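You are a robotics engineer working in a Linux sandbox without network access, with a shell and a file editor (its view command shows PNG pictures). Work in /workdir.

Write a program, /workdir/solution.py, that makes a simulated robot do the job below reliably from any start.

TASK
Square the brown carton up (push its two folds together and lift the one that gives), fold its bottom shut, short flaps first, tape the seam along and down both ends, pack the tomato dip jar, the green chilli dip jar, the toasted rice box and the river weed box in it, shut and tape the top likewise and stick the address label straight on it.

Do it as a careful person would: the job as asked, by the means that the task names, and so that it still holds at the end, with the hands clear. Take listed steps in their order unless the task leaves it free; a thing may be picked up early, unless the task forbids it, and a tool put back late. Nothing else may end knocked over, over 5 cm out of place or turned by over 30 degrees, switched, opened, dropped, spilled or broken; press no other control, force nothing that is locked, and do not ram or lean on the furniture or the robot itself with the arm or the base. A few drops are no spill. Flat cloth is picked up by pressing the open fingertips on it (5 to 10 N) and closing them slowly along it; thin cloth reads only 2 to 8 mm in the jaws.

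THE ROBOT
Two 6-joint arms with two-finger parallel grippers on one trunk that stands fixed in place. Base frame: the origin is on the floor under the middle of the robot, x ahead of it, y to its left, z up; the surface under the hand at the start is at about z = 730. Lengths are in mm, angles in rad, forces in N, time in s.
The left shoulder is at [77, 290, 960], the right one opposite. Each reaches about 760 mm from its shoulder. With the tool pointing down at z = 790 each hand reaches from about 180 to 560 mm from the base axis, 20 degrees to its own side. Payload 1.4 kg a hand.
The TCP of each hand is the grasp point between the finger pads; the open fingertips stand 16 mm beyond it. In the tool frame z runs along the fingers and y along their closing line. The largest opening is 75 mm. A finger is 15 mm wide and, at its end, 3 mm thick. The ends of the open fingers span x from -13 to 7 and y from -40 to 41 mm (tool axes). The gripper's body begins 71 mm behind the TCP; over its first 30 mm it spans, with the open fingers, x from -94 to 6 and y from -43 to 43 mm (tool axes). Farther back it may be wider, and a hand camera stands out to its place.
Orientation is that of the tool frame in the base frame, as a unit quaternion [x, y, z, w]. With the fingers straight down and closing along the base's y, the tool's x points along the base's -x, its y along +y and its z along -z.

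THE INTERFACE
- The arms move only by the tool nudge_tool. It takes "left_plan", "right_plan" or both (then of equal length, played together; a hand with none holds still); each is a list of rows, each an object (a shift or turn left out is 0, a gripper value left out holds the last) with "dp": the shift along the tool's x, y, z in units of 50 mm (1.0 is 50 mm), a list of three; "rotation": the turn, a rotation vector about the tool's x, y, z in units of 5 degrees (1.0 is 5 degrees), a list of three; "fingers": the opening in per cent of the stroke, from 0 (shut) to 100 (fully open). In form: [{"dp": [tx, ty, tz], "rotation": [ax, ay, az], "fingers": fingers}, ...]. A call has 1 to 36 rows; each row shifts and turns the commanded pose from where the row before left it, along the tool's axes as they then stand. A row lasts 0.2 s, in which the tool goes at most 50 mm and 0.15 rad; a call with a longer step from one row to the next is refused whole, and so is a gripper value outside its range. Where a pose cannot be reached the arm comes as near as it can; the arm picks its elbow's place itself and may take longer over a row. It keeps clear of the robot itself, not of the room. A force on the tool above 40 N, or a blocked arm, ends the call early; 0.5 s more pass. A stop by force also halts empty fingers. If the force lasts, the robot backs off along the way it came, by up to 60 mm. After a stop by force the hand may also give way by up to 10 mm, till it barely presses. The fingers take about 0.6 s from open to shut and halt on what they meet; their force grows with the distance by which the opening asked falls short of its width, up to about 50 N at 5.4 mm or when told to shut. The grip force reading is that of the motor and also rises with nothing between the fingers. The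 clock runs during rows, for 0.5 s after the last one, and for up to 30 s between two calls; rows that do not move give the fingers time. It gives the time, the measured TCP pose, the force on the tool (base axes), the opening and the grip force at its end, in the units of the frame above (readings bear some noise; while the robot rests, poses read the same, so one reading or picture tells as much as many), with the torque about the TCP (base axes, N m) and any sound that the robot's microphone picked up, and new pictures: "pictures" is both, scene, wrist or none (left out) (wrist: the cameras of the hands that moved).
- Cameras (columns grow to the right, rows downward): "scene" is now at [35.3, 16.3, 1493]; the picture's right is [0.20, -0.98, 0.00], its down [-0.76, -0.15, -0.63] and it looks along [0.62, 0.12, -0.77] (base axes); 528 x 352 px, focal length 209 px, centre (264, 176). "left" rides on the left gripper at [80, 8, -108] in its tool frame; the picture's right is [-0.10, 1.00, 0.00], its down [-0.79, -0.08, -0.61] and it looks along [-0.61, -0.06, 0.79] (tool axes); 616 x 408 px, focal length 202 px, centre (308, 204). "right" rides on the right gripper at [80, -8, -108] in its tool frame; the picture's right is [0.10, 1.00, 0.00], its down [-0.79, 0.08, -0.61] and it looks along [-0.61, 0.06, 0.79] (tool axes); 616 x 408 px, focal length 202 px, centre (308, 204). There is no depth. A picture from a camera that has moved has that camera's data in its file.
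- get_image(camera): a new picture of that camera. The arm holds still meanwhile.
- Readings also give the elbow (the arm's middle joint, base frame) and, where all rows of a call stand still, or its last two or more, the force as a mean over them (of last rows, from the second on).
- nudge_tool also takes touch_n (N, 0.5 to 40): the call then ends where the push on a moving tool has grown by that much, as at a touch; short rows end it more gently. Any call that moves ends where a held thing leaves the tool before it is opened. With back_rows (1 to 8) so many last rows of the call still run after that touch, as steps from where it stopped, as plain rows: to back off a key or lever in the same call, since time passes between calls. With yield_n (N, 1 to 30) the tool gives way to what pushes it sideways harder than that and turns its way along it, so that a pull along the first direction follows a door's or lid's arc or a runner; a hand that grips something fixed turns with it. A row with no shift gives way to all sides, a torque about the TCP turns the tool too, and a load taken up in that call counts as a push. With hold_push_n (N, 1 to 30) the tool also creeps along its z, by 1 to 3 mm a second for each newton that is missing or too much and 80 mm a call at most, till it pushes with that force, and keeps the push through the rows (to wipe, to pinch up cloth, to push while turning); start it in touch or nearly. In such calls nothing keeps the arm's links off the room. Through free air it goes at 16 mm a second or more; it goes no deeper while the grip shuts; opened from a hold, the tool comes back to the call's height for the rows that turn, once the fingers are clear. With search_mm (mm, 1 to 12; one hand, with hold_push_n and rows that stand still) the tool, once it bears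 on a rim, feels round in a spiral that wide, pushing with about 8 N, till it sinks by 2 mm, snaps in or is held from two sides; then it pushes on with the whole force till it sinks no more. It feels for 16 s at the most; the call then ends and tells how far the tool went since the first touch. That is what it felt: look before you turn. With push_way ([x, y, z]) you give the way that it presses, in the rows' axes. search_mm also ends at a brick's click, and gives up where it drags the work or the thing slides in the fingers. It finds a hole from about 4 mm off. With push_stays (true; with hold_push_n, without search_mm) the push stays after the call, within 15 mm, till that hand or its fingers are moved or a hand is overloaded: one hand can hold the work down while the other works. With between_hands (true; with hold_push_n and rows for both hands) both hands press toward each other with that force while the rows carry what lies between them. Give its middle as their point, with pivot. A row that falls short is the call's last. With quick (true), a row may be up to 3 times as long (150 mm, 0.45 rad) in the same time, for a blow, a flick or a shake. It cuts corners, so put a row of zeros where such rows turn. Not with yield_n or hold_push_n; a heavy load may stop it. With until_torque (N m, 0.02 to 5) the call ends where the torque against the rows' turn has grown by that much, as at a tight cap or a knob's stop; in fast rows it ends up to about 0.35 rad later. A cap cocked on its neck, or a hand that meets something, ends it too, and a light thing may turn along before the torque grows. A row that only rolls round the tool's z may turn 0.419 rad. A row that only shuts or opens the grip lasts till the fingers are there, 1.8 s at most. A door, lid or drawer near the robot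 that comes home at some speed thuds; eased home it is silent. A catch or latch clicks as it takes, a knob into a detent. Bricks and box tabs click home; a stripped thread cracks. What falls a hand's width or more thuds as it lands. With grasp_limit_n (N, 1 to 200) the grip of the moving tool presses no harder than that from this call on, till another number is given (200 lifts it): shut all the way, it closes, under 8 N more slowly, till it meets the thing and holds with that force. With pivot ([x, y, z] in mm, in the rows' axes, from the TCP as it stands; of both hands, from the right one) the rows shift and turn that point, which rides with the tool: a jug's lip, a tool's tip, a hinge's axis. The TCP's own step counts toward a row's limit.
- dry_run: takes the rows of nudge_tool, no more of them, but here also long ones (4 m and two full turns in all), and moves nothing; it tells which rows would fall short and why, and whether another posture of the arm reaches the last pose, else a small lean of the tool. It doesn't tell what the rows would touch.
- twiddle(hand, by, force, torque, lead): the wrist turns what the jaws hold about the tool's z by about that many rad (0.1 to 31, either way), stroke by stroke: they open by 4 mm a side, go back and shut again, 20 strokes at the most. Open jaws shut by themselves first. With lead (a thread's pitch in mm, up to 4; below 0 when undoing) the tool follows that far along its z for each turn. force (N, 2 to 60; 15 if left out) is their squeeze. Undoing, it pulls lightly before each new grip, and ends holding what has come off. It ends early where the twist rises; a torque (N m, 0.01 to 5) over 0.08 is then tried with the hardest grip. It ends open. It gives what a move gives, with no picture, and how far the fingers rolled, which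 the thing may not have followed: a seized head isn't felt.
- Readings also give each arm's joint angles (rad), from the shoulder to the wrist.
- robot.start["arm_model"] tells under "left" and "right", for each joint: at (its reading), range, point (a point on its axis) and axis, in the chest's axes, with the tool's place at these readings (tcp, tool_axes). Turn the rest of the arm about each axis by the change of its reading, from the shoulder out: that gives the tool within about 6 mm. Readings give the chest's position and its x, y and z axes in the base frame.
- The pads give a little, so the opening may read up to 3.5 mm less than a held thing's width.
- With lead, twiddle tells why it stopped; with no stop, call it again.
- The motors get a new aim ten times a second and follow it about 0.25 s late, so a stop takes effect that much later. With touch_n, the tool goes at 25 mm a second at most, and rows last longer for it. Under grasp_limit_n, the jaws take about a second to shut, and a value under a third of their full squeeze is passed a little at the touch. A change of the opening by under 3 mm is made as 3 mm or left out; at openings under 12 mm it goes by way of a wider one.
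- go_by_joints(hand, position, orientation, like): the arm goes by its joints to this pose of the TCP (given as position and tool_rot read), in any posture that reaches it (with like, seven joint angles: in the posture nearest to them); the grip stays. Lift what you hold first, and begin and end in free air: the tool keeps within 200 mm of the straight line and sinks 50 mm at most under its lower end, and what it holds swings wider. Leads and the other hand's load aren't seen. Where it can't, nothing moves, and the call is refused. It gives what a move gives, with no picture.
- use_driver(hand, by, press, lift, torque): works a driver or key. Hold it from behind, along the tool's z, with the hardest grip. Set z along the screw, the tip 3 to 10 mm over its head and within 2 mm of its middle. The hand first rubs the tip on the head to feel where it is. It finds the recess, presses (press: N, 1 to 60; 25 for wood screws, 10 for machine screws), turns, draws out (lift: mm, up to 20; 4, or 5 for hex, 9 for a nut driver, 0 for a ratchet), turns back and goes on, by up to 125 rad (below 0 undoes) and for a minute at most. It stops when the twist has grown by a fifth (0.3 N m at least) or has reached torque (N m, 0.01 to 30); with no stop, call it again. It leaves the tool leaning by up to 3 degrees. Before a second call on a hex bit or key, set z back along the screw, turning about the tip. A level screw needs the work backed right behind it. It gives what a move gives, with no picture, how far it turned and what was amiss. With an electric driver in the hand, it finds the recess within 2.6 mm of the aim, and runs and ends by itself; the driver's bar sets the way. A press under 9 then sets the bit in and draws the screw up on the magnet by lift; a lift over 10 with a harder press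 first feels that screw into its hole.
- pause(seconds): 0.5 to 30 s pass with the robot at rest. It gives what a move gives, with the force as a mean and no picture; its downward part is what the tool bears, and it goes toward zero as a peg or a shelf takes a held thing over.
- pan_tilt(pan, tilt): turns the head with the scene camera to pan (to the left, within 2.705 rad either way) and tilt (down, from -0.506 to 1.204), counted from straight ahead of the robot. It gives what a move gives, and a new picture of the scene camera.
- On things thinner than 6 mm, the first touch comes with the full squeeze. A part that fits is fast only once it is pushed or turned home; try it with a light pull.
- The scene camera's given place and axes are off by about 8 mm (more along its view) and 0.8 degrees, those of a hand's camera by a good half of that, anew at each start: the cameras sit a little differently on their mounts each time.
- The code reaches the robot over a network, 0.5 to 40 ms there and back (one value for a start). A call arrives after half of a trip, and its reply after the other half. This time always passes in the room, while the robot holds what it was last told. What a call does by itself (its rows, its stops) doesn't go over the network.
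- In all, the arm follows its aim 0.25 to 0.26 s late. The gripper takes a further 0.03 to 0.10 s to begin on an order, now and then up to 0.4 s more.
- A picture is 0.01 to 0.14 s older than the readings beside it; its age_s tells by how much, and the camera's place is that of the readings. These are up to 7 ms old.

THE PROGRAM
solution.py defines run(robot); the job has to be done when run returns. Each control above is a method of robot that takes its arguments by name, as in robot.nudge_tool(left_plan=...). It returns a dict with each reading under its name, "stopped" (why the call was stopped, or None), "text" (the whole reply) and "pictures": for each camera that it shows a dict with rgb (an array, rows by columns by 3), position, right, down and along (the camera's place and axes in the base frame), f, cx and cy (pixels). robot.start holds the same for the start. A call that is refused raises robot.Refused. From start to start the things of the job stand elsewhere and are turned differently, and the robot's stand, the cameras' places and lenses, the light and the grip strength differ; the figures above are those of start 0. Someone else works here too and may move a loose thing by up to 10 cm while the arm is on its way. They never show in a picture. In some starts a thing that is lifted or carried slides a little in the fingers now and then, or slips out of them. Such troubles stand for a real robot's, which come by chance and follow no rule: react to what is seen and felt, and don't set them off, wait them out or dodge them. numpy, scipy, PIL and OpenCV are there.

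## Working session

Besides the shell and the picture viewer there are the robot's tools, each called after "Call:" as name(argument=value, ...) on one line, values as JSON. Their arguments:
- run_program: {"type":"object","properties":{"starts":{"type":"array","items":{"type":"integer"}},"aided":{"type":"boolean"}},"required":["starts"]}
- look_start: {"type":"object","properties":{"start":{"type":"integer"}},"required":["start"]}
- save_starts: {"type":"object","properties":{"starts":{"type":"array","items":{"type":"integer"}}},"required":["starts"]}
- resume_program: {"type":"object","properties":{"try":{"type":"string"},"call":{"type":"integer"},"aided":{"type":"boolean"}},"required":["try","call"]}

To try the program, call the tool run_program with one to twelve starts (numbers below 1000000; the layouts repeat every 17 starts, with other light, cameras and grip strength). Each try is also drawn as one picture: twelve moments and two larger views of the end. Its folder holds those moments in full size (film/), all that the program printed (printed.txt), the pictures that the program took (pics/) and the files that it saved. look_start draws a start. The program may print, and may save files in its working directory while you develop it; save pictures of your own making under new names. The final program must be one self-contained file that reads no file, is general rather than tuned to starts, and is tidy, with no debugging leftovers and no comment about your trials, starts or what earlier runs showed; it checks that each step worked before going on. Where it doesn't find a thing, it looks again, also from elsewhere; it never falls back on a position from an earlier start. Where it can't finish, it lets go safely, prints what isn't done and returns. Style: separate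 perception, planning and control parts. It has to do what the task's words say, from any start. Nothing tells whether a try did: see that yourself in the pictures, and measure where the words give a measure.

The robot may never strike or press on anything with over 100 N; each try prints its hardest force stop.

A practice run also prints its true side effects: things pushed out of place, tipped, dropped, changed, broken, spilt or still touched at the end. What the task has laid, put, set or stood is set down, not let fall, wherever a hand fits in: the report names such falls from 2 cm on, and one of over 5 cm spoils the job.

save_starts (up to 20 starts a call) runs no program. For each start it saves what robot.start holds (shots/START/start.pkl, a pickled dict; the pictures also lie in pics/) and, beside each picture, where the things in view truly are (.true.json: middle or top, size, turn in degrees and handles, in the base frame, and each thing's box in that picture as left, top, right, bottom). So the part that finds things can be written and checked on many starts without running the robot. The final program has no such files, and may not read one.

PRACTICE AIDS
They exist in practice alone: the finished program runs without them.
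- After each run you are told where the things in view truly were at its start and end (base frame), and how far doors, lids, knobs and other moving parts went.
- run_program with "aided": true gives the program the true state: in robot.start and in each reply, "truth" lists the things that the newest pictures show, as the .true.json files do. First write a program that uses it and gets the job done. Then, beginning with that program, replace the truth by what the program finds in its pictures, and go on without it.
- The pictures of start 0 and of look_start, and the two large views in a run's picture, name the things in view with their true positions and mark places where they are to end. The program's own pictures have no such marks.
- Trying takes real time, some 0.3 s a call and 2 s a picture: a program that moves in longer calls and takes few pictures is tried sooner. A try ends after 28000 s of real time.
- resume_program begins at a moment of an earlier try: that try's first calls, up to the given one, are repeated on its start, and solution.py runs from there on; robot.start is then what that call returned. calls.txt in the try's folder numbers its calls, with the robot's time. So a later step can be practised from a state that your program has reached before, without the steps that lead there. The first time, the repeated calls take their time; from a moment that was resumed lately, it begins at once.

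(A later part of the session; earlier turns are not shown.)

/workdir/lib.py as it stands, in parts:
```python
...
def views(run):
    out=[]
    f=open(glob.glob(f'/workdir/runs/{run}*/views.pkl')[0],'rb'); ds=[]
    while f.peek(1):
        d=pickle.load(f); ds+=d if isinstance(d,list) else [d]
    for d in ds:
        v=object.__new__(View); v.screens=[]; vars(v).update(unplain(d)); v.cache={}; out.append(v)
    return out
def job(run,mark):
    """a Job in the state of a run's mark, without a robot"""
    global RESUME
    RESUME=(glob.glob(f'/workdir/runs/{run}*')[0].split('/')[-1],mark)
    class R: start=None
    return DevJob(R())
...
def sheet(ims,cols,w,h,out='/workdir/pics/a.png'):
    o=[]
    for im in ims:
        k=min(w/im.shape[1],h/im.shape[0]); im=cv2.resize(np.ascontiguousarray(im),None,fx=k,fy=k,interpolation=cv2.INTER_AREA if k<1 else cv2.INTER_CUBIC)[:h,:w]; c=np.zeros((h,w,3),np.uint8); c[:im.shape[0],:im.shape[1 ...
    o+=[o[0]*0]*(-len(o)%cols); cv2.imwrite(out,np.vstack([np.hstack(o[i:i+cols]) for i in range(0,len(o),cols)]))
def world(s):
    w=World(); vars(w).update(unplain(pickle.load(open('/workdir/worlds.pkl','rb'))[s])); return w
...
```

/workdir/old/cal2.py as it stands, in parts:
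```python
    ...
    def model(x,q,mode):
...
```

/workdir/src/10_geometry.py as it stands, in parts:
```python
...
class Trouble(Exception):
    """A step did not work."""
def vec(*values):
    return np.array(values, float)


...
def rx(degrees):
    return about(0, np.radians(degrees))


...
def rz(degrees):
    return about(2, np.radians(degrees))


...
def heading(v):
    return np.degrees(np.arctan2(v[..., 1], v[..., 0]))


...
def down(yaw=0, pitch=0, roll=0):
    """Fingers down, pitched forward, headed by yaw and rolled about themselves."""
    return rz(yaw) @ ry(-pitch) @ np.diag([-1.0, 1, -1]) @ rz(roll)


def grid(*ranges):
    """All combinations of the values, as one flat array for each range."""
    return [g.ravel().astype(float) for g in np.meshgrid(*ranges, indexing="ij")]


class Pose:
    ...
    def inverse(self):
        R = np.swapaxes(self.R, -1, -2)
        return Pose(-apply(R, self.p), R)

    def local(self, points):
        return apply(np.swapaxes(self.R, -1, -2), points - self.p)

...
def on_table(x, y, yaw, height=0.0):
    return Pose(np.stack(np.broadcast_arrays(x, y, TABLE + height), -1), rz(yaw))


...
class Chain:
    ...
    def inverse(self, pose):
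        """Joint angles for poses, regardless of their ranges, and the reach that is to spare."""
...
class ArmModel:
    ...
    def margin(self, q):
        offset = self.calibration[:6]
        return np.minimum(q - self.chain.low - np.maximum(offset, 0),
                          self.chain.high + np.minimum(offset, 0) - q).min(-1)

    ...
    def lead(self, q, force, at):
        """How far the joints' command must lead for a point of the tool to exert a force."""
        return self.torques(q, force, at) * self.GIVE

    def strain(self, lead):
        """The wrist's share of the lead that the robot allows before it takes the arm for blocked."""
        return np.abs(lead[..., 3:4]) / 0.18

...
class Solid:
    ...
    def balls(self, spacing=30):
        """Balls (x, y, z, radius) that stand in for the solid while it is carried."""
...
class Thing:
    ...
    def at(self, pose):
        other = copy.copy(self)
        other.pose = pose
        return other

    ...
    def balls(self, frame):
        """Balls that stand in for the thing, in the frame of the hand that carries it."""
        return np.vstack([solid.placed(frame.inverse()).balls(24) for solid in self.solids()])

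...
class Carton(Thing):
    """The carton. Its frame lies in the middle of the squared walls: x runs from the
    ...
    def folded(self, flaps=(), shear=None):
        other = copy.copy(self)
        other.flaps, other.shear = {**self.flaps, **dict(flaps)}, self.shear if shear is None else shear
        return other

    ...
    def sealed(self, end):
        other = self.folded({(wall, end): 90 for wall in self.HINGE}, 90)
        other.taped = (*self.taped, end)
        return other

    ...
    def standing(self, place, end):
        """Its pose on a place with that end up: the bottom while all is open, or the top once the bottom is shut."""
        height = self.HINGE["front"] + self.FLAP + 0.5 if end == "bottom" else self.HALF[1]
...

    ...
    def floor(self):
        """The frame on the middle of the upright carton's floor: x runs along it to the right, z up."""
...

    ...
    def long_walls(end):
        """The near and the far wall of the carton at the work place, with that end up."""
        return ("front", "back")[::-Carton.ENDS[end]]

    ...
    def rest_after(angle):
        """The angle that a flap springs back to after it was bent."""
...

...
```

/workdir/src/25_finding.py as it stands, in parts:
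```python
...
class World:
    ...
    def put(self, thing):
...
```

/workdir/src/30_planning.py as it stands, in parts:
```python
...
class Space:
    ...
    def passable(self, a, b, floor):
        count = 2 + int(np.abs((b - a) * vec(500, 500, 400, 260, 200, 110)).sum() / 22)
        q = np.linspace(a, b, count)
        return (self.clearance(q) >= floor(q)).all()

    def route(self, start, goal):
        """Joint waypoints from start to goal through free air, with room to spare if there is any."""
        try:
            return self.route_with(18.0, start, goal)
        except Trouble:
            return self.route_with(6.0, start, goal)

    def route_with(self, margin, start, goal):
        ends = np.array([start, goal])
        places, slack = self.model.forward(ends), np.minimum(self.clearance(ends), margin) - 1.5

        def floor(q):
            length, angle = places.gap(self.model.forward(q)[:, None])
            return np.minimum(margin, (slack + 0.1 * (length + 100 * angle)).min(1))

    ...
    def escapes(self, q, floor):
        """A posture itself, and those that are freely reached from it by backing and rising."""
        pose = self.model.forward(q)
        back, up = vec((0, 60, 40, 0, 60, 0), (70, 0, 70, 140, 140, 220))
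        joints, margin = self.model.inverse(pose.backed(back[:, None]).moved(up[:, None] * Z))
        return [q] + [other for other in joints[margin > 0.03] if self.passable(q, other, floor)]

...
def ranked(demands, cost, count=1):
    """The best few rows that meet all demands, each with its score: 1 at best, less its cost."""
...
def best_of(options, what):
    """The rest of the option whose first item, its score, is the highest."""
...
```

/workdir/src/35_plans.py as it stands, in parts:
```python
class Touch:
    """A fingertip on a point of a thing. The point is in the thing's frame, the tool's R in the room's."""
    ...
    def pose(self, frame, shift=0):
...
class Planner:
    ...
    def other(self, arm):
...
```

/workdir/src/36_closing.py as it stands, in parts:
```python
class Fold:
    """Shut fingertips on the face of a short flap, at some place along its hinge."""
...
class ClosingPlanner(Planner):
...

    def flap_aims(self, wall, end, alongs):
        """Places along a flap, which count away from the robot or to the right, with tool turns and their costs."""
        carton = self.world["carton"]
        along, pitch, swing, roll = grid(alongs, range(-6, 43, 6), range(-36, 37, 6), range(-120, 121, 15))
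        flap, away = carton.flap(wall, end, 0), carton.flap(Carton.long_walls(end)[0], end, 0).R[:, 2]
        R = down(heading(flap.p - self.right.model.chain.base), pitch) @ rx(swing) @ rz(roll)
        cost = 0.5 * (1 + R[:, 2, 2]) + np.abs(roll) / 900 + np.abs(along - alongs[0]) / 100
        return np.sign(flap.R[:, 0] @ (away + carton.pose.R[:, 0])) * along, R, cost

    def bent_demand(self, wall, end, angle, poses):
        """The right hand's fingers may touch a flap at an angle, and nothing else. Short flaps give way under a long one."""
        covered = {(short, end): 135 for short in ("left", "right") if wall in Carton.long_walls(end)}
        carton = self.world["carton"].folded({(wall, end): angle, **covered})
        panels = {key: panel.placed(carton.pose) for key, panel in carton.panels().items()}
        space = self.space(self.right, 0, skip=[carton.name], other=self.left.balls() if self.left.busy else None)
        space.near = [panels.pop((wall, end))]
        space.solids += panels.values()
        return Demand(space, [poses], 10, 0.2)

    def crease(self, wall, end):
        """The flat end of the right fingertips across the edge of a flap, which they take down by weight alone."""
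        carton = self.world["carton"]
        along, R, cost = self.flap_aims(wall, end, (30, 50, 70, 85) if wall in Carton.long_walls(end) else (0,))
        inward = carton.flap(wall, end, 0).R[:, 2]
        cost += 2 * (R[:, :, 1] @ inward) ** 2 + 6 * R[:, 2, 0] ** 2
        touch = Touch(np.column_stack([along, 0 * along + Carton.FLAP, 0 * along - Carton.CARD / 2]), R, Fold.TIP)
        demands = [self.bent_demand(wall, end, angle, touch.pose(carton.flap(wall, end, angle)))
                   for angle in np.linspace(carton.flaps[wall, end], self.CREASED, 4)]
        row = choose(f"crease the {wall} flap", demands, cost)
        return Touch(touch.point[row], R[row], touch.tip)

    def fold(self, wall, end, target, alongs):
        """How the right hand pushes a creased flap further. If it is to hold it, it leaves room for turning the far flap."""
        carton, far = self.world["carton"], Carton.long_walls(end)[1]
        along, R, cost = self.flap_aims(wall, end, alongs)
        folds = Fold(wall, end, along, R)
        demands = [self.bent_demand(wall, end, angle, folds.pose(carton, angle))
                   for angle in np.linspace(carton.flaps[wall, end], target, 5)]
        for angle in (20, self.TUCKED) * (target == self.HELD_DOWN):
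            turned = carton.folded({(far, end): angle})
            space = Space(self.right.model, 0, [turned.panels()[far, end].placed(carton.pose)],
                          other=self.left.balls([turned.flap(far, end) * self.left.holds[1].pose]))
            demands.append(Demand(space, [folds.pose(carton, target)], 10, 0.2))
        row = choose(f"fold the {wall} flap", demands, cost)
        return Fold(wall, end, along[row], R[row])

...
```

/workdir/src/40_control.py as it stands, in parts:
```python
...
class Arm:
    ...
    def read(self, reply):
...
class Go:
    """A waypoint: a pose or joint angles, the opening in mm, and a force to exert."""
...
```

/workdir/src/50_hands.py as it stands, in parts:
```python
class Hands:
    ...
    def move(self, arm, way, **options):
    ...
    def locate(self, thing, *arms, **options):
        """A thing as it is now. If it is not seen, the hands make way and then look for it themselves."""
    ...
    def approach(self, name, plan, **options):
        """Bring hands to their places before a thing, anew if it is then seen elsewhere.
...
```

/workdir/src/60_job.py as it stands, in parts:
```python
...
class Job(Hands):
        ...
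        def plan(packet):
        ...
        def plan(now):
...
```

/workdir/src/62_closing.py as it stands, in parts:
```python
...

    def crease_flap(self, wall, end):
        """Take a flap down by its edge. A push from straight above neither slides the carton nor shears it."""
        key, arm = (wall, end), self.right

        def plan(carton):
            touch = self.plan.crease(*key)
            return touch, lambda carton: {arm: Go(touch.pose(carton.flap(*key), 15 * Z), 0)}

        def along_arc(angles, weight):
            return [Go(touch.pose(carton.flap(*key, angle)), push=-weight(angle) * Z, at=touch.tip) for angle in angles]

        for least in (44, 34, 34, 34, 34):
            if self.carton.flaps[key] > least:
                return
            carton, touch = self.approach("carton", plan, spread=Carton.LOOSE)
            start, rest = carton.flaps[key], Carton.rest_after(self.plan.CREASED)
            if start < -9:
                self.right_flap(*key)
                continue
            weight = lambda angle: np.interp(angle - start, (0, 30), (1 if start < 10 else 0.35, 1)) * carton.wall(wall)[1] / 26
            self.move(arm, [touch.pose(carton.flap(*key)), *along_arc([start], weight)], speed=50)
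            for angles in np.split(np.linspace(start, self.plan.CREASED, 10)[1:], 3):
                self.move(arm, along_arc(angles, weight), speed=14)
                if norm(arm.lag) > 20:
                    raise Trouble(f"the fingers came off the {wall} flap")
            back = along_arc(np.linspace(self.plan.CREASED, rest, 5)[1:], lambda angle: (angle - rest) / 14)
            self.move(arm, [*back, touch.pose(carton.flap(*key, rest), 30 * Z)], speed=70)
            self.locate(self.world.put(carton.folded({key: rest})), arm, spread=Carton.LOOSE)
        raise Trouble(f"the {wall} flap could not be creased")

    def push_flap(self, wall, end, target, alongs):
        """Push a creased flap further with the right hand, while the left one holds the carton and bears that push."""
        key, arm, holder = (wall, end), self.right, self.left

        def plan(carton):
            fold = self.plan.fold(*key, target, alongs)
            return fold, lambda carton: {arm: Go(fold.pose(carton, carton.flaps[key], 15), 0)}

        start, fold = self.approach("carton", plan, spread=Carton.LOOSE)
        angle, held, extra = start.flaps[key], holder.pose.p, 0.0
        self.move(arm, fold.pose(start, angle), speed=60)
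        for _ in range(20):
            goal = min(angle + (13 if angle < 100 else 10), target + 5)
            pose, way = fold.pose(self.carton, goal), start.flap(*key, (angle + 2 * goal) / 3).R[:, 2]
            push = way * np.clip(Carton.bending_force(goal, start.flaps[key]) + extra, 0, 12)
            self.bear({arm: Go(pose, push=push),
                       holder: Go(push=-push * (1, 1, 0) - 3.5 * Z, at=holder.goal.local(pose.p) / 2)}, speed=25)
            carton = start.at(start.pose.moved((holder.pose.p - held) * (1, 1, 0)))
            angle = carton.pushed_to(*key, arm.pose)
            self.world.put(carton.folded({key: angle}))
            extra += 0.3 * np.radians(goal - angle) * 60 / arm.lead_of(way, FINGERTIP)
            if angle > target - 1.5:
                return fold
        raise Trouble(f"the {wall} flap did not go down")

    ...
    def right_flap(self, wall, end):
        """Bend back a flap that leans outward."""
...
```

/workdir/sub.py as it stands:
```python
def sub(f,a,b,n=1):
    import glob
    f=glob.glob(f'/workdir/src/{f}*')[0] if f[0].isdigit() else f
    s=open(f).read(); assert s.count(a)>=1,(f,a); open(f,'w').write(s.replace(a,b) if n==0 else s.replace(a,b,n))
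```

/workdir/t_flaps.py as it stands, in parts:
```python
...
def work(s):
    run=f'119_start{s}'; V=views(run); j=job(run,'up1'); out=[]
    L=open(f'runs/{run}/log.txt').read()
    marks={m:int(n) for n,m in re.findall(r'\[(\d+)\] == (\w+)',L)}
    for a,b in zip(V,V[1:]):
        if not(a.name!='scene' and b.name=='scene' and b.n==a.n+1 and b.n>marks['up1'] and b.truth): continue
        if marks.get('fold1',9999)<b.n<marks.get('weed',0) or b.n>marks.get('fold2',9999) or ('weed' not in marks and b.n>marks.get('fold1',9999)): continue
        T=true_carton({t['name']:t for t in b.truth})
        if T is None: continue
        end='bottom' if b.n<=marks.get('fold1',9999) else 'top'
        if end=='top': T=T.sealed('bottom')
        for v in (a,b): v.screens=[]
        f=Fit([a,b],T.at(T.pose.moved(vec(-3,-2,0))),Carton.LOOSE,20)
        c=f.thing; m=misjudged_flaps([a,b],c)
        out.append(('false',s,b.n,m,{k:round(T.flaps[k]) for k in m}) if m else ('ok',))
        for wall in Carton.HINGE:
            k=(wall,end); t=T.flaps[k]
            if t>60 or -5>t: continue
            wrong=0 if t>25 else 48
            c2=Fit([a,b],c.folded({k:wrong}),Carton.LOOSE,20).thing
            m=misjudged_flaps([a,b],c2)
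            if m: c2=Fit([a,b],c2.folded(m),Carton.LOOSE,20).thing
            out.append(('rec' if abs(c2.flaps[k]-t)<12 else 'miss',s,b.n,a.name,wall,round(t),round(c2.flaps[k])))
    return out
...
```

```bash
cd /workdir && cat > /tmp/e.py <<'E'
from sub import sub
sub('36','''    def flap_aims(self, wall, end, alongs):
        """Places along a flap, which count away from the robot or to the right, with tool turns and their costs."""
        carton = self.world["carton"]
        along, pitch, swing, roll = grid(alongs, range(-6, 43, 6), range(-36, 37, 6), range(-120, 121, 15))
        flap, away = carton.flap(wall, end, 0), carton.flap(Carton.long_walls(end)[0], end, 0).R[:, 2]
        R = down(heading(flap.p - self.right.model.chain.base), pitch) @ rx(swing) @ rz(roll)
''','''    def flap_aims(self, arm, wall, end, alongs):
        """Places along a flap, which count away from the robot or to the right, with tool turns and their costs."""
        carton = self.world["carton"]
        along, pitch, swing, roll = grid(alongs, range(-6, 61, 6), range(-36, 37, 6), range(-120, 121, 15))
        flap, away = carton.flap(wall, end, 0), carton.flap(Carton.long_walls(end)[0], end, 0).R[:, 2]
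        R = down(heading(flap.p - arm.model.chain.base), pitch) @ rx(swing) @ rz(roll)
''')
sub('36','''    def bent_demand(self, wall, end, angle, poses):
        """The right hand's fingers may touch''','''    def bent_demand(self, arm, wall, end, angle, poses):
        """A hand's fingers may touch''')
sub('36','''        space = self.space(self.right, 0, skip=[carton.name], other=self.left.balls() if self.left.busy else None)
''','''        other = self.other(arm)
        space = self.space(arm, 0, skip=[carton.name], other=other.balls() if other.busy else None)
''')
s=open('src/36_closing.py').read()
a=s.index('    def crease(self'); b=s.index('    def fold(self')
s=s[:a]+'''    def crease(self, wall, end):
        """A hand, and the flat end of its fingertips across the edge of a flap, which they take down by weight alone."""
        carton, options = self.world["carton"], []
        inward = carton.flap(wall, end, 0).R[:, 2]
        long = ((self.right, (30, 50, 70, 85)), (self.left, (0, -30, -50, -70)))
        for arm, alongs in long if wall in Carton.long_walls(end) else ((self.right, (0,)),):
            along, R, cost = self.flap_aims(arm, wall, end, alongs)
            cost += 4 * (R[:, :, 1] @ inward) ** 2 + 6 * R[:, 2, 0] ** 2
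            touch = Touch(np.column_stack([along, 0 * along + Carton.FLAP, 0 * along - Carton.CARD / 2]), R, Fold.TIP)
            demands = [self.bent_demand(arm, wall, end, angle, touch.pose(carton.flap(wall, end, angle)))
                       for angle in np.linspace(carton.flaps[wall, end], self.CREASED, 4)]
            options += [(score, arm, Touch(touch.point[row], R[row], touch.tip)) for row, score in ranked(demands, cost)]
        self.dbg = options
        return best_of(options, f"crease the {wall} flap")

'''+s[b:]
s=s.replace('self.flap_aims(wall, end, alongs)','self.flap_aims(self.right, wall, end, alongs)').replace('self.bent_demand(wall, end, angle, folds','self.bent_demand(self.right, wall, end, angle, folds')
open('src/36_closing.py','w').write(s)
E
python /tmp/e.py; cat > /tmp/s.py <<'E'
from lib import *
for s in (18,21):
  j=job(f'119_start{s}','up1'); w=j.world; c0=w['carton']
  for end in ('bottom','top'):
   for pl in ((484,-131,-50),(505,-104,-61),(494,-150,-53)):
    near,far=Carton.long_walls(end)
    for wall,fl in (('left',{}),('right',{'left':50}),(far,{'left':84,'right':88,far:33}),(near,{'left':84,'right':88,far:48})):
        if wall in('left','right') and pl[0]!=484: continue
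        c=c0.folded({k:0 for k in c0.flaps},88)
        if end=='top': c=c.sealed('bottom')
        c=c.at(c.standing(on_table(*pl),end)).folded({(k,end):v for k,v in fl.items()}); w.put(c)
        j.plan.crease(wall,end); inward=c.flap(wall,end,0).R[:,2]
        if s==18: print(end,pl,wall,*[f"| {a.name} {sc:.2f} al{t.point[0]:.0f} yi{t.R[:,1]@inward:.2f} xi{t.R[:,0]@inward:.2f} xz{t.R[2,0]:.2f} zz{t.R[2,2]:.2f} str{a.model.strain(a.model.lead(a.model.inverse(t.pose(c.flap(wall,end)))[0],-8*Z,t.tip))[0]:.2f}" for sc,a,t in j.plan.dbg])
E
python - < /tmp/s.py; grep -n "def strain" -A6 src/10_geometry.py; grep -n "class Touch" -A14 src/35_plans.py
```

```text
bottom (484, -131, -50) left | right 0.88 al0 yi-0.05 xi1.00 xz-0.00 zz-0.98 str0.24
bottom (484, -131, -50) right | right 0.59 al-0 yi0.05 xi0.99 xz-0.15 zz-0.95 str0.28
bottom (484, -131, -50) back | right 0.76 al30 yi0.06 xi0.98 xz-0.12 zz-0.79 str0.18 | left 0.63 al0 yi0.15 xi0.98 xz-0.00 zz-0.74 str0.83
bottom (484, -131, -50) front | right -0.31 al-30 yi0.45 xi0.71 xz-0.01 zz-0.64 str0.98 | left 0.78 al-0 yi-0.04 xi1.00 xz-0.00 zz-0.81 str0.72
bottom (505, -104, -61) back | right 0.33 al30 yi0.19 xi0.89 xz-0.26 zz-0.79 str0.35 | left 0.51 al0 yi0.06 xi0.98 xz-0.10 zz-0.74 str0.76
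bottom (505, -104, -61) front | right -0.21 al-85 yi0.25 xi-0.85 xz-0.18 zz-0.70 str0.09 | left 0.70 al-0 yi0.16 xi0.98 xz-0.00 zz-0.81 str0.72
bottom (494, -150, -53) back | right 0.75 al30 yi0.06 xi0.98 xz-0.12 zz-0.79 str0.18 | left 0.65 al0 yi0.18 xi0.97 xz-0.00 zz-0.74 str0.83
bottom (494, -150, -53) front | right -0.32 al-30 yi0.46 xi0.70 xz-0.01 zz-0.64 str0.98 | left 0.77 al-0 yi-0.00 xi1.00 xz-0.00 zz-0.74 str0.82
top (484, -131, -50) left | right 0.87 al0 yi-0.08 xi1.00 xz0.00 zz-1.00 str0.02
top (484, -131, -50) right | right 0.92 al-0 yi0.01 xi1.00 xz-0.02 zz-0.97 str0.12
top (484, -131, -50) front | right 0.81 al30 yi0.13 xi0.98 xz-0.03 zz-0.82 str0.07 | left 0.71 al0 yi0.18 xi0.98 xz-0.00 zz-0.87 str0.62
top (484, -131, -50) back | right -0.34 al-85 yi0.36 xi-0.82 xz-0.15 zz-0.77 str0.23 | left 0.83 al-0 yi-0.04 xi1.00 xz-0.00 zz-0.87 str0.61
top (505, -104, -61) front | right 0.64 al30 yi0.19 xi0.94 xz-0.08 zz-0.74 str0.11 | left 0.75 al0 yi0.10 xi0.98 xz-0.07 zz-0.80 str0.66
top (505, -104, -61) back | right -0.20 al-50 yi0.39 xi-0.75 xz-0.08 zz-0.65 str0.04 | left 0.71 al-0 yi0.17 xi0.98 xz-0.00 zz-0.87 str0.61
top (494, -150, -53) front | right 0.81 al30 yi0.13 xi0.98 xz-0.03 zz-0.82 str0.07 | left 0.66 al0 yi0.19 xi0.97 xz-0.00 zz-0.81 str0.73
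top (494, -150, -53) back | right -0.32 al-85 yi0.35 xi-0.82 xz-0.15 zz-0.77 str0.23 | left 0.80 al-0 yi-0.00 xi1.00 xz-0.00 zz-0.81 str0.72
298:    def strain(self, lead):
299-        """The wrist's share of the lead that the robot allows before it takes the arm for blocked."""
300-        return np.abs(lead[..., 3:4]) / 0.18
301-
302-    def leading(self, pose, force, at):
303-        """Where the command stands while a point of the tool at a pose exerts a force."""
304-        q = self.inverse(pose)[0]
3:class Touch:
4-    """A fingertip on a point of a thing. The point is in the thing's frame, the tool's R in the room's."""
5-
6-    def __init__(self, point, R, tip):
7-        self.point, self.R, self.tip = point, R, tip
8-
9-    def pose(self, frame, shift=0):
10-        return tip_pose(frame(self.point) + shift, self.R, self.tip)
11-
12-
13-class Hold:
14-    """A grip on a thing: the tool's pose in the thing's frame, and the opening and the length of the way in."""
15-
16-    def __init__(self, arm, pose, opening, way_in):
17-        self.arm, self.pose, self.opening, self.way_in = arm, pose, opening, way_in
```

```bash
cd /workdir && cat > /tmp/e.py <<'E'
from sub import sub
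sub('36','''        self.dbg = options
''','')
s=open('src/62_closing.py').read()
a=s.index('    def crease_flap(self'); b=s.index('    def push_flap(self')
s=s[:a]+'''    def crease_flap(self, wall, end):
        """Crease a flap till it stays bent."""
        key = (wall, end)

        def plan(carton):
            arm, touch = chosen = self.plan.crease(*key)
            return chosen, lambda carton: {arm: Go(touch.pose(carton.flap(*key), 15 * Z), 0)}

        for least in (44, 34, 34, 34, 34):
            if self.carton.flaps[key] > least:
                return
            carton, (arm, touch) = self.approach("carton", plan, spread=Carton.LOOSE)
            if carton.flaps[key] < -9:
                self.right_flap(*key)
            elif carton.flaps[key] <= least:
                self.weigh_down(arm, touch, *key)
                self.locate(self.carton, arm, spread=Carton.LOOSE)
        raise Trouble(f"the {wall} flap could not be creased")

    def weigh_down(self, arm, touch, wall, end):
        """Take a flap down by its edge. A push from straight above neither slides the carton nor shears it."""
        carton, key = self.carton, (wall, end)
        start, rest, full = carton.flaps[key], Carton.rest_after(self.plan.CREASED), carton.wall(wall)[1] / 26

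        def along_arc(angles, weights):
            return [Go(touch.pose(carton.flap(*key, angle)), push=-weight * Z, at=touch.tip) for angle, weight in zip(angles, weights)]

        angles = np.linspace(start, self.plan.CREASED, 10)
        way = along_arc(angles, full * np.interp(angles - start, (0, 30), (1 if start < 10 else 0.35, 1)))
        self.move(arm, [touch.pose(carton.flap(*key)), way[0]], speed=50)
        for first in (1, 4, 7):
            self.move(arm, way[first:first + 3], speed=14)
            _, out, inward = carton.flap(*key, 0).local(arm.pose(touch.tip))
            if not 52 < np.hypot(out, inward) < 95:
                raise Trouble(f"the fingers came off the {wall} flap")
            self.world.put(carton.folded({key: max(start, Carton.rest_after(np.degrees(np.arctan2(inward, out))))}))
        angles = np.linspace(self.plan.CREASED, rest, 5)[1:]
        self.move(arm, [*along_arc(angles, (angles - rest) / 14), touch.pose(carton.flap(*key, rest), 30 * Z)], speed=70)

'''+s[b:]
open('src/62_closing.py','w').write(s)

sub('30','''        count = 2 + int(np.abs((b - a) * vec(500, 500, 400, 260, 200, 110)).sum() / 22)
        q = np.linspace(a, b, count)
        return (self.clearance(q) >= floor(q)).all()
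''','''        """Whether the straight way between two postures keeps a floor of clearance. Tight parts are tried more finely."""
        count = 2 + int(np.abs((b - a) * vec(500, 500, 400, 260, 200, 110)).sum() / 22)
        q = np.linspace(a, b, count)
        clearance = self.clearance(q)
        if (clearance < floor(q)).any():
            return False
        tight = np.minimum(clearance[:-1], clearance[1:]) < 14
        q = np.linspace(q[:-1][tight], q[1:][tight], 5)[1:-1].reshape(-1, 6)
        return not tight.any() or (self.clearance(q) >= floor(q)).all()
''')
sub('30','''        try:
            return self.route_with(18.0, start, goal)
        except Trouble:
            return self.route_with(6.0, start, goal)

    def route_with(self, margin, start, goal):
''','''        for margin, growth in ((22.0, 0.3), (18.0, 0.1)):
            try:
                return self.route_with(margin, growth, start, goal)
            except Trouble:
                pass
        return self.route_with(6.0, 0.1, start, goal)

    def route_with(self, margin, growth, start, goal):
        """A route whose clearance grows with the distance from its ends, up to a margin."""
''')
sub('30','(slack + 0.1 * (length + 100 * angle))','(slack + growth * (length + 100 * angle))')
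sub('30','''        back, up = vec((0, 60, 40, 0, 60, 0), (70, 0, 70, 140, 140, 220))''','''        back, up = vec((0, 60, 40, 0, 60, 0, 0, 30), (70, 0, 70, 140, 140, 220, 35, 0))''')
E
python /tmp/e.py; cat mkall.sh; : > x.py; time ./mkall.sh
```

```text
export OMP_NUM_THREADS=1 OPENBLAS_NUM_THREADS=1
cat src/*.py devh.py x.py > solution.py
(python fake.py 0 2 4 6 8 10 12 14 16 > /tmp/f1.txt 2>&1 &  python fake.py 1 3 5 7 9 11 13 15 > /tmp/f2.txt 2>&1; wait)
sort -n /tmp/f1.txt /tmp/f2.txt | cut -c1-150
0 41s ok calls 619
1 35s ok calls 641
2 9s [175] !! tape1 Trouble('no way was found to turn the tape gun') tape:3115 take_gun:3101 approach:2540 approach:3098 <lambda>:3115 gun_turn_for:19
3 42s ok calls 699
4 30s ok calls 686
5 33s ok calls 659
6 36s ok calls 623
7 38s ok calls 637
8 30s ok calls 662
9 34s ok calls 637
10 38s ok calls 630
11 35s ok calls 658
12 41s ok calls 664
13 31s ok calls 657
14 37s ok calls 695
15 39s ok calls 649
16 32s ok calls 696
real	4m55.120s
user	9m30.750s
sys	0m6.547s
```

```bash
cd /workdir && printf "RESUME=('119_start*','up1')\nSTOP='fold1'\nTRIES=3\n" > x.py && cat src/*.py devh.py x.py > solution.py
```

```text
(no output)
```

Call:
resume_program(try="119_start18", call=274, aided=true)

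```text
start 18: the program ran to its end; ended at 532 s after 111 calls; force stops 0; side effects: none; picture: runs/120_start18/film.png
truly, at the start (base frame, mm): brown carton middle [456.0, -158.0, 732.0], turned -71.0 degrees; tomato dip jar middle [393.0, 34.0, 763.0], turned -54.0 degrees; brown carton inside top [416.0, -171.0, 808.0], turned -71.0 degrees; green chilli dip jar middle [379.0, 140.0, 763.0], turned -137.0 degrees; toasted rice box middle [542.0, 31.0, 750.0], turned -97.0 degrees; river weed box middle [504.0, 117.0, 747.0], turned -79.0 degrees; address label middle [646.0, 74.0, 805.0], turned -97.0 degrees; brown carton left bottom flap middle [368.0, -156.0, 738.0], turned to 0.0 degrees (shut 90.0, open 0.0); copper die middle [466.0, 230.0, 742.0], turned -90.0 degrees; brown carton front bottom flap middle [375.0, -186.0, 732.0], turned to 0.0 degrees (shut 90.0, open 0.0); brown carton left wall middle [446.0, -129.0, 738.0], turned to 2.0 degrees (shut 90.0, open 0.0); brass die middle [466.0, 310.0, 742.0], turned -90.0 degrees; brown carton back bottom flap middle [424.0, -328.0, 741.0], turned to 0.0 degrees (shut 90.0, open 0.0); hand wheel middle [561.0, 230.0, 737.0], turned -90.0 degrees; brown carton left top flap middle [524.0, -102.0, 738.0], turned to 0.0 degrees (shut 90.0, open 0.0); brown carton back wall middle [506.0, -299.0, 741.0], turned to 178.0 degrees (shut 90.0, open 0.0)
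truly, at the end (base frame, mm): brown carton middle [421.0, -185.0, 854.0], turned -55.0 degrees; tomato dip jar middle [359.0, 74.0, 763.0], turned -55.0 degrees; brown carton inside top [484.0, -141.0, 896.0], turned -55.0 degrees; green chilli dip jar middle [379.0, 140.0, 763.0], turned -137.0 degrees; toasted rice box middle [368.0, -330.0, 750.0], turned -65.0 degrees; river weed box middle [504.0, 117.0, 747.0], turned -79.0 degrees; address label middle [646.0, 74.0, 805.0], turned -97.0 degrees; black die middle [466.0, 390.0, 742.0], turned -90.0 degrees; brass die middle [466.0, 310.0, 742.0], turned -90.0 degrees; copper die middle [466.0, 230.0, 742.0], turned -90.0 degrees; noodle press base middle [518.0, 580.0, 818.0], turned -90.0 degrees; wing nut middle [561.0, 390.0, 740.0], turned -90.0 degrees; wing nut middle [561.0, 315.0, 740.0], turned -90.0 degrees
truly, parts that move: brown carton left bottom flap turns from 90 (shut) to 0 (open) degrees: 0 at the start, 0 to 104.9 on the way, 87.2 at the end; brown carton front bottom flap turns from 90 (shut) to 0 (open) degrees: 0 at the start, -2 to 90.3 on the way, 49.8 at the end; brown carton left wall turns from 90 (shut) to 0 (open) degrees: 2 at the start, 2 to 135 on the way, 89.5 at the end; brown carton back bottom flap turns from 90 (shut) to 0 (open) degrees: 0 at the start, -26.4 to 90.3 on the way, 45.7 at the end; brown carton left top flap turns from 90 (shut) to 0 (open) degrees: 0 at the start, 0 to 0 on the way, 0 at the end; brown carton back wall turns from 90 (shut) to 0 (open) degrees: 178 at the start, 45 to 178 on the way, 90.5 at the end; brown carton front top flap turns from 90 (shut) to 0 (open) degrees: 0 at the start, -2.1 to 10.3 on the way, -0.1 at the end; brown carton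 back top flap turns from 90 (shut) to 0 (open) degrees: 0 at the start, -0.1 to 3.2 on the way, 2 at the end
[385] undone []
calls 385
```

Call:
resume_program(try="119_start25", call=263, aided=true)

```text
start 25: the program ran to its end; ended at 512 s after 112 calls; force stops 0; side effects: none; picture: runs/121_start25/film.png
truly, at the start (base frame, mm): tomato dip jar middle [387.0, 80.0, 763.0], turned -70.0 degrees; brown carton inside top [511.0, -120.0, 808.0], turned -124.0 degrees; green chilli dip jar middle [360.0, -62.0, 763.0], turned 80.0 degrees; toasted rice box middle [393.0, 167.0, 750.0], turned -78.0 degrees; river weed box middle [544.0, 153.0, 747.0], turned -171.0 degrees; address label middle [695.0, 117.0, 805.0], turned -74.0 degrees; copper die middle [466.0, 280.0, 742.0], turned -90.0 degrees; brass die middle [466.0, 360.0, 742.0], turned -90.0 degrees; brown carton left bottom flap middle [494.0, -73.0, 738.0], turned to 0.0 degrees (shut 90.0, open 0.0); hand wheel middle [561.0, 280.0, 737.0], turned -90.0 degrees; brown carton front bottom flap middle [474.0, -95.0, 732.0], turned to 0.0 degrees (shut 90.0, open 0.0); brown carton right bottom flap middle [378.0, -248.0, 734.0], turned to -0.0 degrees (shut 90.0, open 0.0); brown carton right wall middle [446.0, -293.0, 734.0], turned to 2.0 degrees (shut 90.0, open 0.0); brown carton back bottom flap middle [391.0, -220.0, 741.0], turned to 0.0 degrees (shut 90.0, open 0.0); black die middle [466.0, 440.0, 742.0], turned -90.0 degrees; brown carton back wall middle [463.0, -268.0, 741.0], turned to 178.0 degrees (shut 90.0, open 0.0)
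truly, at the end (base frame, mm): brown carton middle [422.0, -181.0, 854.0], turned -51.0 degrees; tomato dip jar middle [348.0, -263.0, 763.0], turned -99.0 degrees; brown carton inside top [482.0, -134.0, 896.0], turned -51.0 degrees; green chilli dip jar middle [423.0, -276.0, 763.0], turned 80.0 degrees; toasted rice box middle [393.0, 167.0, 750.0], turned -78.0 degrees; river weed box middle [544.0, 153.0, 747.0], turned -171.0 degrees; address label middle [695.0, 117.0, 805.0], turned -74.0 degrees; black die middle [466.0, 440.0, 742.0], turned -90.0 degrees; brass die middle [466.0, 360.0, 742.0], turned -90.0 degrees; copper die middle [466.0, 280.0, 742.0], turned -90.0 degrees; wing nut middle [561.0, 440.0, 740.0], turned -90.0 degrees; wing nut middle [561.0, 365.0, 740.0], turned -90.0 degrees; noodle press base middle [518.0, 630.0, 818.0], turned -90.0 degrees; hand wheel middle [561.0, 280.0, 737.0], turned -90.0 degrees
truly, parts that move: brown carton left bottom flap turns from 90 (shut) to 0 (open) degrees: 0 at the start, 0 to 105.7 on the way, 87.3 at the end; brown carton front bottom flap turns from 90 (shut) to 0 (open) degrees: 0 at the start, -2 to 90.3 on the way, 49.3 at the end; brown carton right bottom flap turns from 90 (shut) to 0 (open) degrees: -0 at the start, -0 to 155.4 on the way, 87.1 at the end; brown carton right wall turns from 90 (shut) to 0 (open) degrees: 2 at the start, 2 to 135 on the way, 89.4 at the end; brown carton back bottom flap turns from 90 (shut) to 0 (open) degrees: 0 at the start, -26.5 to 90.3 on the way, 46.2 at the end; brown carton back wall turns from 90 (shut) to 0 (open) degrees: 178 at the start, 45 to 178 on the way, 90.6 at the end; brown carton back top flap turns from 90 (shut) to 0 (open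) degrees: 0 at the start, 0 to 3.5 on the way, 1.6 at the end; brown carton front top flap turns from 90 (shut) to 0 (open) degrees: 0 at the start, -2.2 to 10.9 on the way, 0.1 at the end
[375] undone []
calls 375
```

```bash
cd /workdir && cat src/63_taping.py src/37_taping.py
```

```text
    # ---------------------------------------------------------------- taping

    def take_gun(self, plan):
        """Pick the gun up. The plan gives a hold and anything else, and that is returned."""
        def approach(gun):
            hold, _ = chosen = plan()
            return chosen, lambda gun: {hold.arm: Go(hold.hover(gun.pose), hold.opening)}

        gun, (hold, rest) = self.approach("tape gun", approach)
        self.gun_home = self.gun_home or gun.pose
        self.pick(gun, hold)
        return rest

    def lay_gun(self, goal):
        self.locate(self.set_down(self.right, goal), self.right)

    def tape(self, end):
        """Shut the long flaps and tape them: up the right wall, along the seam and down the left wall."""
        plan, right = self.plan, self.right
        self.keep_in_place(end)
        stroke = plan.stroke(end)
        if not plan.takes_gun(stroke.hold):
            self.lay_gun(self.take_gun(lambda: plan.gun_turn_for(stroke.hold)))
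        rest = self.take_gun(lambda: (stroke.hold, self.world["tape gun"].pose))
        stroke.hold = right.holds[1]
        self.go(right, stroke.poses(self.carton, stroke.waiting)[0])
        touch = self.shut_flaps(stroke)
        self.go(right, stroke.poses(self.carton, stroke.first)[0])
        self.rig.settle(right)
        self.eyes.check_grip(right)
        self.lead_gun(stroke, touch)
        self.lay_gun(rest)
        self.check_tape(end)

    def check_tape(self, end):
        """See that the long flaps have stayed down, and that the seam and both tails show tape."""
        self.park(self.right)
        shut = self.eyes.find_among([self.carton.sealed(end), self.carton.relaxed()])
        if not shut or end not in shut.taped:
            raise Trouble(f"the {end} did not stay shut")
        seam, shares = shut.seam(end), [self.eyes.taped_share("scene", end, 0)]
        for arm, side in ((self.right, -1), (self.left, 1)) * bool(shares[0] > 0.92):
            self.go(arm, self.plan.lookouts(arm, seam((108 * side, 0, -30)), 1, (150, 240), 30, 1.2 * side * seam.R[:, 0])[0])
            shares.append(self.eyes.taped_share(arm.name, end, side))
            self.park(arm)
        if len(shares) < 3 or min(shares) < 0.7:
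            raise Trouble(f"the tape on the {end} has a gap")

    def return_gun(self):
        def at_home():
            return self.gun_home is None or np.all(np.less(self.world["tape gun"].pose.gap(self.gun_home), (25, 0.25)))

        if not at_home():
            self.lay_gun(self.take_gun(lambda: self.plan.gun_turn(Pose.stack([self.gun_home]))))
        if not at_home():
            raise Trouble("the tape gun is not in its place")

    def lead_gun(self, stroke, shutting):
        """The left hand holds the flaps shut till the tape does, and then the carton while its left wall is taped."""
        plan, left = self.plan, self.left
        self.roll(stroke, stroke.first, shutting, plan.HOLDING)
        self.lift_off(left, shutting)
        self.park(left)
        self.roll(stroke, stroke.middle)
        steadying, seam = plan.steadying(stroke), self.carton.seam(stroke.end)
        self.go(left, steadying.pose(seam, 25 * Z), 0)
        self.rig.settle(left, within=2)
        self.move(left, [steadying.pose(seam), Go(push=-plan.LIGHT * Z, at=steadying.tip)], speed=50)
        self.roll(stroke, stroke.last, steadying, plan.LIGHT)
        self.lift_off(left, steadying)
        self.park(left)
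        self.roll(stroke, stroke.leaving)

    def roll(self, stroke, steps, touch=None, least=0):
        """Lead the gun's roller through some steps. The left hand, if it has a touch on the carton, bears the roller's push.

        If the carton gives way to the roller all the same, the rest of the stroke follows it."""
        arm, drag, given = self.right, 0.3, 0 * X
        roller = stroke.hold.pose.local(Gun.ROLLER)
        for step in steps:
            angle, force = step[3:]
            inward, ahead = vec((cos(angle), 0, -sin(angle)), (sin(angle), 0, cos(angle))) @ self.carton.seam(stroke.end).R.T
            if not force:
                self.world.put(self.carton.at(self.carton.pose.moved(given)))
            press = force * (self.plan.veering(self.carton.seam(stroke.end), touch) if angle == 180 and force else inward)
            legs = {arm: Go(stroke.poses(self.carton, [step])[0], push=press + drag * (force > 0) * ahead, at=roller)}
            if touch:
                legs[self.left] = Go(push=self.plan.holding(press, least), at=touch.tip)
            self.bear(legs, speed=45)
            lag = arm.goal(roller) - arm.pose(roller)
            drag = np.clip(drag + 0.6 * (lag @ ahead) / arm.lead_of(ahead, roller), 0, 2)
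            given = inward * (force > 0 and angle != 90) * np.interp(-lag @ inward, (2, 6, 50), (0, 9, 53))
            if norm(lag + given) > 28:
                raise Trouble("the roller left its way")


class Stroke:
    """The way of the gun's roller over a shut end: up the right wall, along the seam and down the left wall.

    A step is: along the seam, height over it, the gun's tilt, the way of pressing (90 is down), and the force.
    The roller goes round the corners unloaded, since the soft arm would let it snap over them.
    At the end the gun tilts till its blade cuts the tape."""
    FORCE, WEIGHT = 5.5, 7.5

    def __init__(self, end, hold, tilt):
        self.end, self.hold, force, weight = end, hold, self.FORCE, self.WEIGHT
        self.waiting = ((-165, -45, -8, 0, 0),)
        self.first = ((-145, -60, -8, 0, 0), (-120.5, -60, -8, 0, 0), (-120.5, -60, -8, 0, force), (-120.5, -36, -8, 0, force),
                      (-120.5, -13, -8, 0, force), (-120.5, -13, -8, 0, 0), (-123, 24, -8, 0, 0), (-92, 24, -8, 90, 0),
                      (-92, 13, -8, 90, 0), (-92, 13, -8, 90, weight), (-60, 13, -4, 90, weight), (-20, 13, 0, 90, weight))
        self.middle = ((20, 13, 18, 90, weight), (58, 13, 37, 90, weight), (80, 13, 48, 90, weight), (96, 13, 56, 90, weight),
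                       (96, 14, 57, 90, 0), (124, 16, (57 + tilt) / 2, 90, 0), (124, -14, tilt, 180, 0))
        low = np.maximum(tilt - 8, 57)
        self.last = ((120.5, -14, tilt, 180, 0), (120.5, -14, tilt, 180, force), (120.5, -38, (tilt + low) / 2, 180, force),
                     (120.5, -62, low, 180, force), (120.5, -62, 45, 180, 4), (125, -62, 33, 180, 4), (125, -62, 33, 180, 0))
        self.leaving = ((160, -50, 35, 180, 0),)

    def poses(self, carton, steps):
        """The tool's poses at some steps."""
        seam, turns = carton.seam(self.end), [ry(step[2]) @ axes(Y, -Z) for step in steps]
        return [seam * Pose(vec(step[0], 0, step[1]) - R @ Gun.ROLLER, R) * self.hold.pose for step, R in zip(steps, turns)]


class TapingPlanner(ClosingPlanner):
    """Plans the work with the tape gun, which the right hand holds from behind."""
    HOLDING, LIGHT = 9.5, 2.0

    @staticmethod
    def gun_grips(along, yaw, pitch):
        return Pose(np.stack(np.broadcast_arrays(along, -16.0, 27.0), -1), down(yaw, pitch))

    def gun_demand(self, poses):
        """The right hand takes up or lays down the gun."""
        space = self.space(self.right, 55, touch=[World.TOP], skip=["tape gun"], other=None)
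        space.held = None
        return Demand(space, [poses.backed(70), poses, poses.moved(30 * Z)], 10, 0.15)

    def stroke(self, end):
        """The stroke that is within reach with a hold near the gun's weight, and its handle low under the left arm."""
        along, pitch, tilt = grid((-62, -76, -90), range(-8, -33, -6), (58, 66, 74, 82))
        strokes = Stroke(end, Hold(self.right, self.gun_grips(along, 180, pitch), 55, 70), tilt)
        poses = strokes.poses(self.world["carton"], strokes.waiting + strokes.first[::6] + strokes.middle[::2] + strokes.last[::3] + strokes.leaving)
        demand = Demand(self.space(self.right, 22, skip=["tape gun"], other=None), poses, 20, 0.25)
        row = choose("lead the tape gun", [demand], -along / 200 - pitch / 400 - tilt / 100)
        return Stroke(end, Hold(self.right, strokes.hold.pose[row], 55, 70), tilt[row])

    def takes_gun(self, hold):
        return bool(ranked([self.gun_demand(Pose.stack([self.world["tape gun"].pose * hold.pose]))], 0))

    def gun_turn(self, goals, costs=0, demands=()):
        """A hold from ahead on the gun, and the one of some poses to which it is carried."""
        gun, options = self.world["tape gun"], []
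        along, pitch = grid((-48, -60), (0, 15, 30, 45))
        grips, cost = self.gun_grips(along, 0, pitch), np.abs(pitch - 25) / 200 - along / 200
        for row, merit in ranked([self.gun_demand(gun.pose * grips)], cost, len(cost)):
            options += [(score + merit, Hold(self.right, grips[row], 55, 70), goals[i])
                        for i, score in ranked([self.gun_demand(goals * grips[row]), *demands], costs)]
        return best_of(options, "turn the tape gun")

    def gun_turn_for(self, hold):
        """How to turn the gun so that it can be taken with a hold from behind."""
        gun = self.world["tape gun"]
        dx, dy, yaw = grid(range(-90, 241, 30), range(-120, 91, 30), range(20, 91, 10))
        goals = Pose(gun.pose(Gun.BALANCE) + np.column_stack([dx, dy, 0 * dx]), rz(yaw)) * Pose(-Gun.BALANCE)
        gap = gun.gap([*self.world.solids("table", gun.name), self.work_room(self.place_of(self.world["carton"]))[0]], goals)
        inset = self.world.table.inset(goals[:, None](vec(Gun.ROLL, Gun.ROLLER, (-30, -3, 0)))).min(1)
        cost = np.hypot(dx, dy) / 600 + yaw / 400 + np.maximum(0, 40 - gap) / 100 + np.maximum(0, 50 - inset) / 100
        return self.gun_turn(goals, np.where((gap > 8) & (inset > 15), cost, np.inf), [self.gun_demand(goals * hold.pose)])

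    def beside_gun(self, what, touch, opening, cost, stroke, steps, presses):
        """The best of some touches of the left hand on a shut end, while the gun is at some steps.

        The robot keeps its arms apart by their commands, which lead the pressing hands by far."""
        carton, left, right = self.world["carton"].sealed(stroke.end), self.left, self.right
        seam, poses = carton.seam(stroke.end), stroke.poses(carton, steps)
        demands = [Demand(self.space(left, opening, touch=[carton], other=joined(right.balls(poses, 22))),
                          [touch.pose(seam, 25 * Z), touch.pose(seam)], 15, 0.2)]
        for press, least in presses:
            other = body_balls(right.model, right.model.inverse(right.model.leading(
                Pose.stack(poses), press, stroke.hold.pose.local(Gun.ROLLER)))[0], 22)
            leading = left.model.leading(touch.pose(seam), self.holding(press, least), touch.tip)
            demands.append(Demand(Space(left.model, 0, [], other=joined(other)), [leading], 55, 0.05))
        strain = left.model.strain(left.model.lead(demands[0].q[:, 1], self.holding(press), touch.tip))[:, 0]
        row = choose(what, demands, cost + strain / 4 + 3 * np.maximum(0, strain - 1) + slipperiness(touch.R, -Z))
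        return Touch(touch.point[row], touch.R[row], touch.tip[row])

    def shutting(self, stroke):
        """The left hand's fingertips astride the seam, where they hold both long flaps down."""
        seam = self.world["carton"].seam(stroke.end)
        along, lean = grid((55, 70, 85), range(20, 41, 4))
        R = seam.R @ axes(np.column_stack([-sin(lean), 0 * lean, -cos(lean)]), X)
        touch = Touch(np.column_stack([along, 0 * along, 0 * along]), R, np.tile((6.5, 0, 16), (len(R), 1)))
        presses = ((0 * X, self.HOLDING), (-Stroke.WEIGHT * Z, self.HOLDING))
        return self.beside_gun("hold the flaps shut", touch, 60, along / 500 - lean / 100, stroke, stroke.first[-1:], presses)

    def steadying(self, stroke):
        """A left fingertip on the shut end, which holds the carton against the roller on its left wall."""
        seam = self.world["carton"].seam(stroke.end)
        turns = aims(self.left, seam.p, range(10, 71, 10), range(-60, 61, 15))
        turns = turns[slipperiness(turns, -Z) < 1.5]
        along, aside, row = grid((-25, 0, 25, 50), (-10, -30, -50), range(len(turns)))
        R = turns[row.astype(int)]
        touch = Touch(np.column_stack([along, aside, 0 * along]), R, foremost(R, -Z))
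        presses = ((0 * X, self.LIGHT), (-Stroke.FORCE * seam.R[:, 0], self.LIGHT))
        return self.beside_gun("steady the carton", touch, 0, -aside / 200, stroke, stroke.last[::3], presses)

    @staticmethod
    def veering(seam, touch):
        """The roller's push on the left wall for each newton of it. It veers toward the steadying fingertip,
        lest the carton turn about that."""
        along, aside, _ = touch.point
        return seam.R @ vec(-1, np.clip(0.7 * aside / (Carton.HALF[0] - along), -0.45, 0.45), 0)

    def holding(self, press, least=HOLDING):
        """The left hand's force on the carton while the roller presses on it. The table bears the rest."""
        sideways = press * (1, 1, 0)
        return -np.interp(norm(sideways), (0, Stroke.FORCE), (least, self.HOLDING)) * Z - 0.72 * sideways
```

```bash
cd /workdir; grep -E "taped_share|>> heard|!!" runs/119_start21/log.txt | awk -F'[][]' '$2>=936' | cut -c1-110 | uniq -f1 | head -30; cat > /tmp/s.py <<'E'
from lib import *
V=views('119_start21')
S=[v for v in V if 1045<=v.n<=1062]
print([(v.n,v.name) for v in S])
def crop(v):
    im=v.rgb[...,::-1]
    return im[80:240,170:410] if v.name=='scene' else im
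sheet([crop(v) for v in S][-6:],3,500,333)
E
python - < /tmp/s.py
```

```text
[984]    >> heard: rip
[989]    >> heard: rip, snap, rip
[990]    >> heard: rip
[1003]    >> heard: rip, rip
[1013]    >> heard: rip
[1033]    >> heard: snap
[1053] plan taped_share 0.0s 1.0
[1058] plan taped_share 0.1s 0.0
[1059] !! tape2 Trouble('the tape on the top has a gap') tape:3103 check_tape:3117
[1109]    >> heard: rip
[1113]    >> heard: snap, rip
[1114]    >> heard: rip
[1127]    >> heard: rip, rip
[1136]    >> heard: rip
[1155]    >> heard: snap
[1174] plan taped_share 0.0s 1.0
[1176] plan taped_share 0.1s 1.0
[1179] plan taped_share 0.1s 0.0
[1180] !! tape2 Trouble('the tape on the top has a gap') tape:3103 check_tape:3117
[1230]    >> heard: rip
[1235]    >> heard: snap, rip
[1236]    >> heard: rip
[1249]    >> heard: rip, rip
[1258]    >> heard: rip
[1277]    >> heard: snap
[1297] plan taped_share 0.0s 1.0
[1302] plan taped_share 0.1s 0.0
[1303] !! tape2 Trouble('the tape on the top has a gap') tape:3103 check_tape:3117
[(1050, 'right'), (1052, 'scene'), (1053, 'scene'), (1055, 'right'), (1058, 'left')]
```

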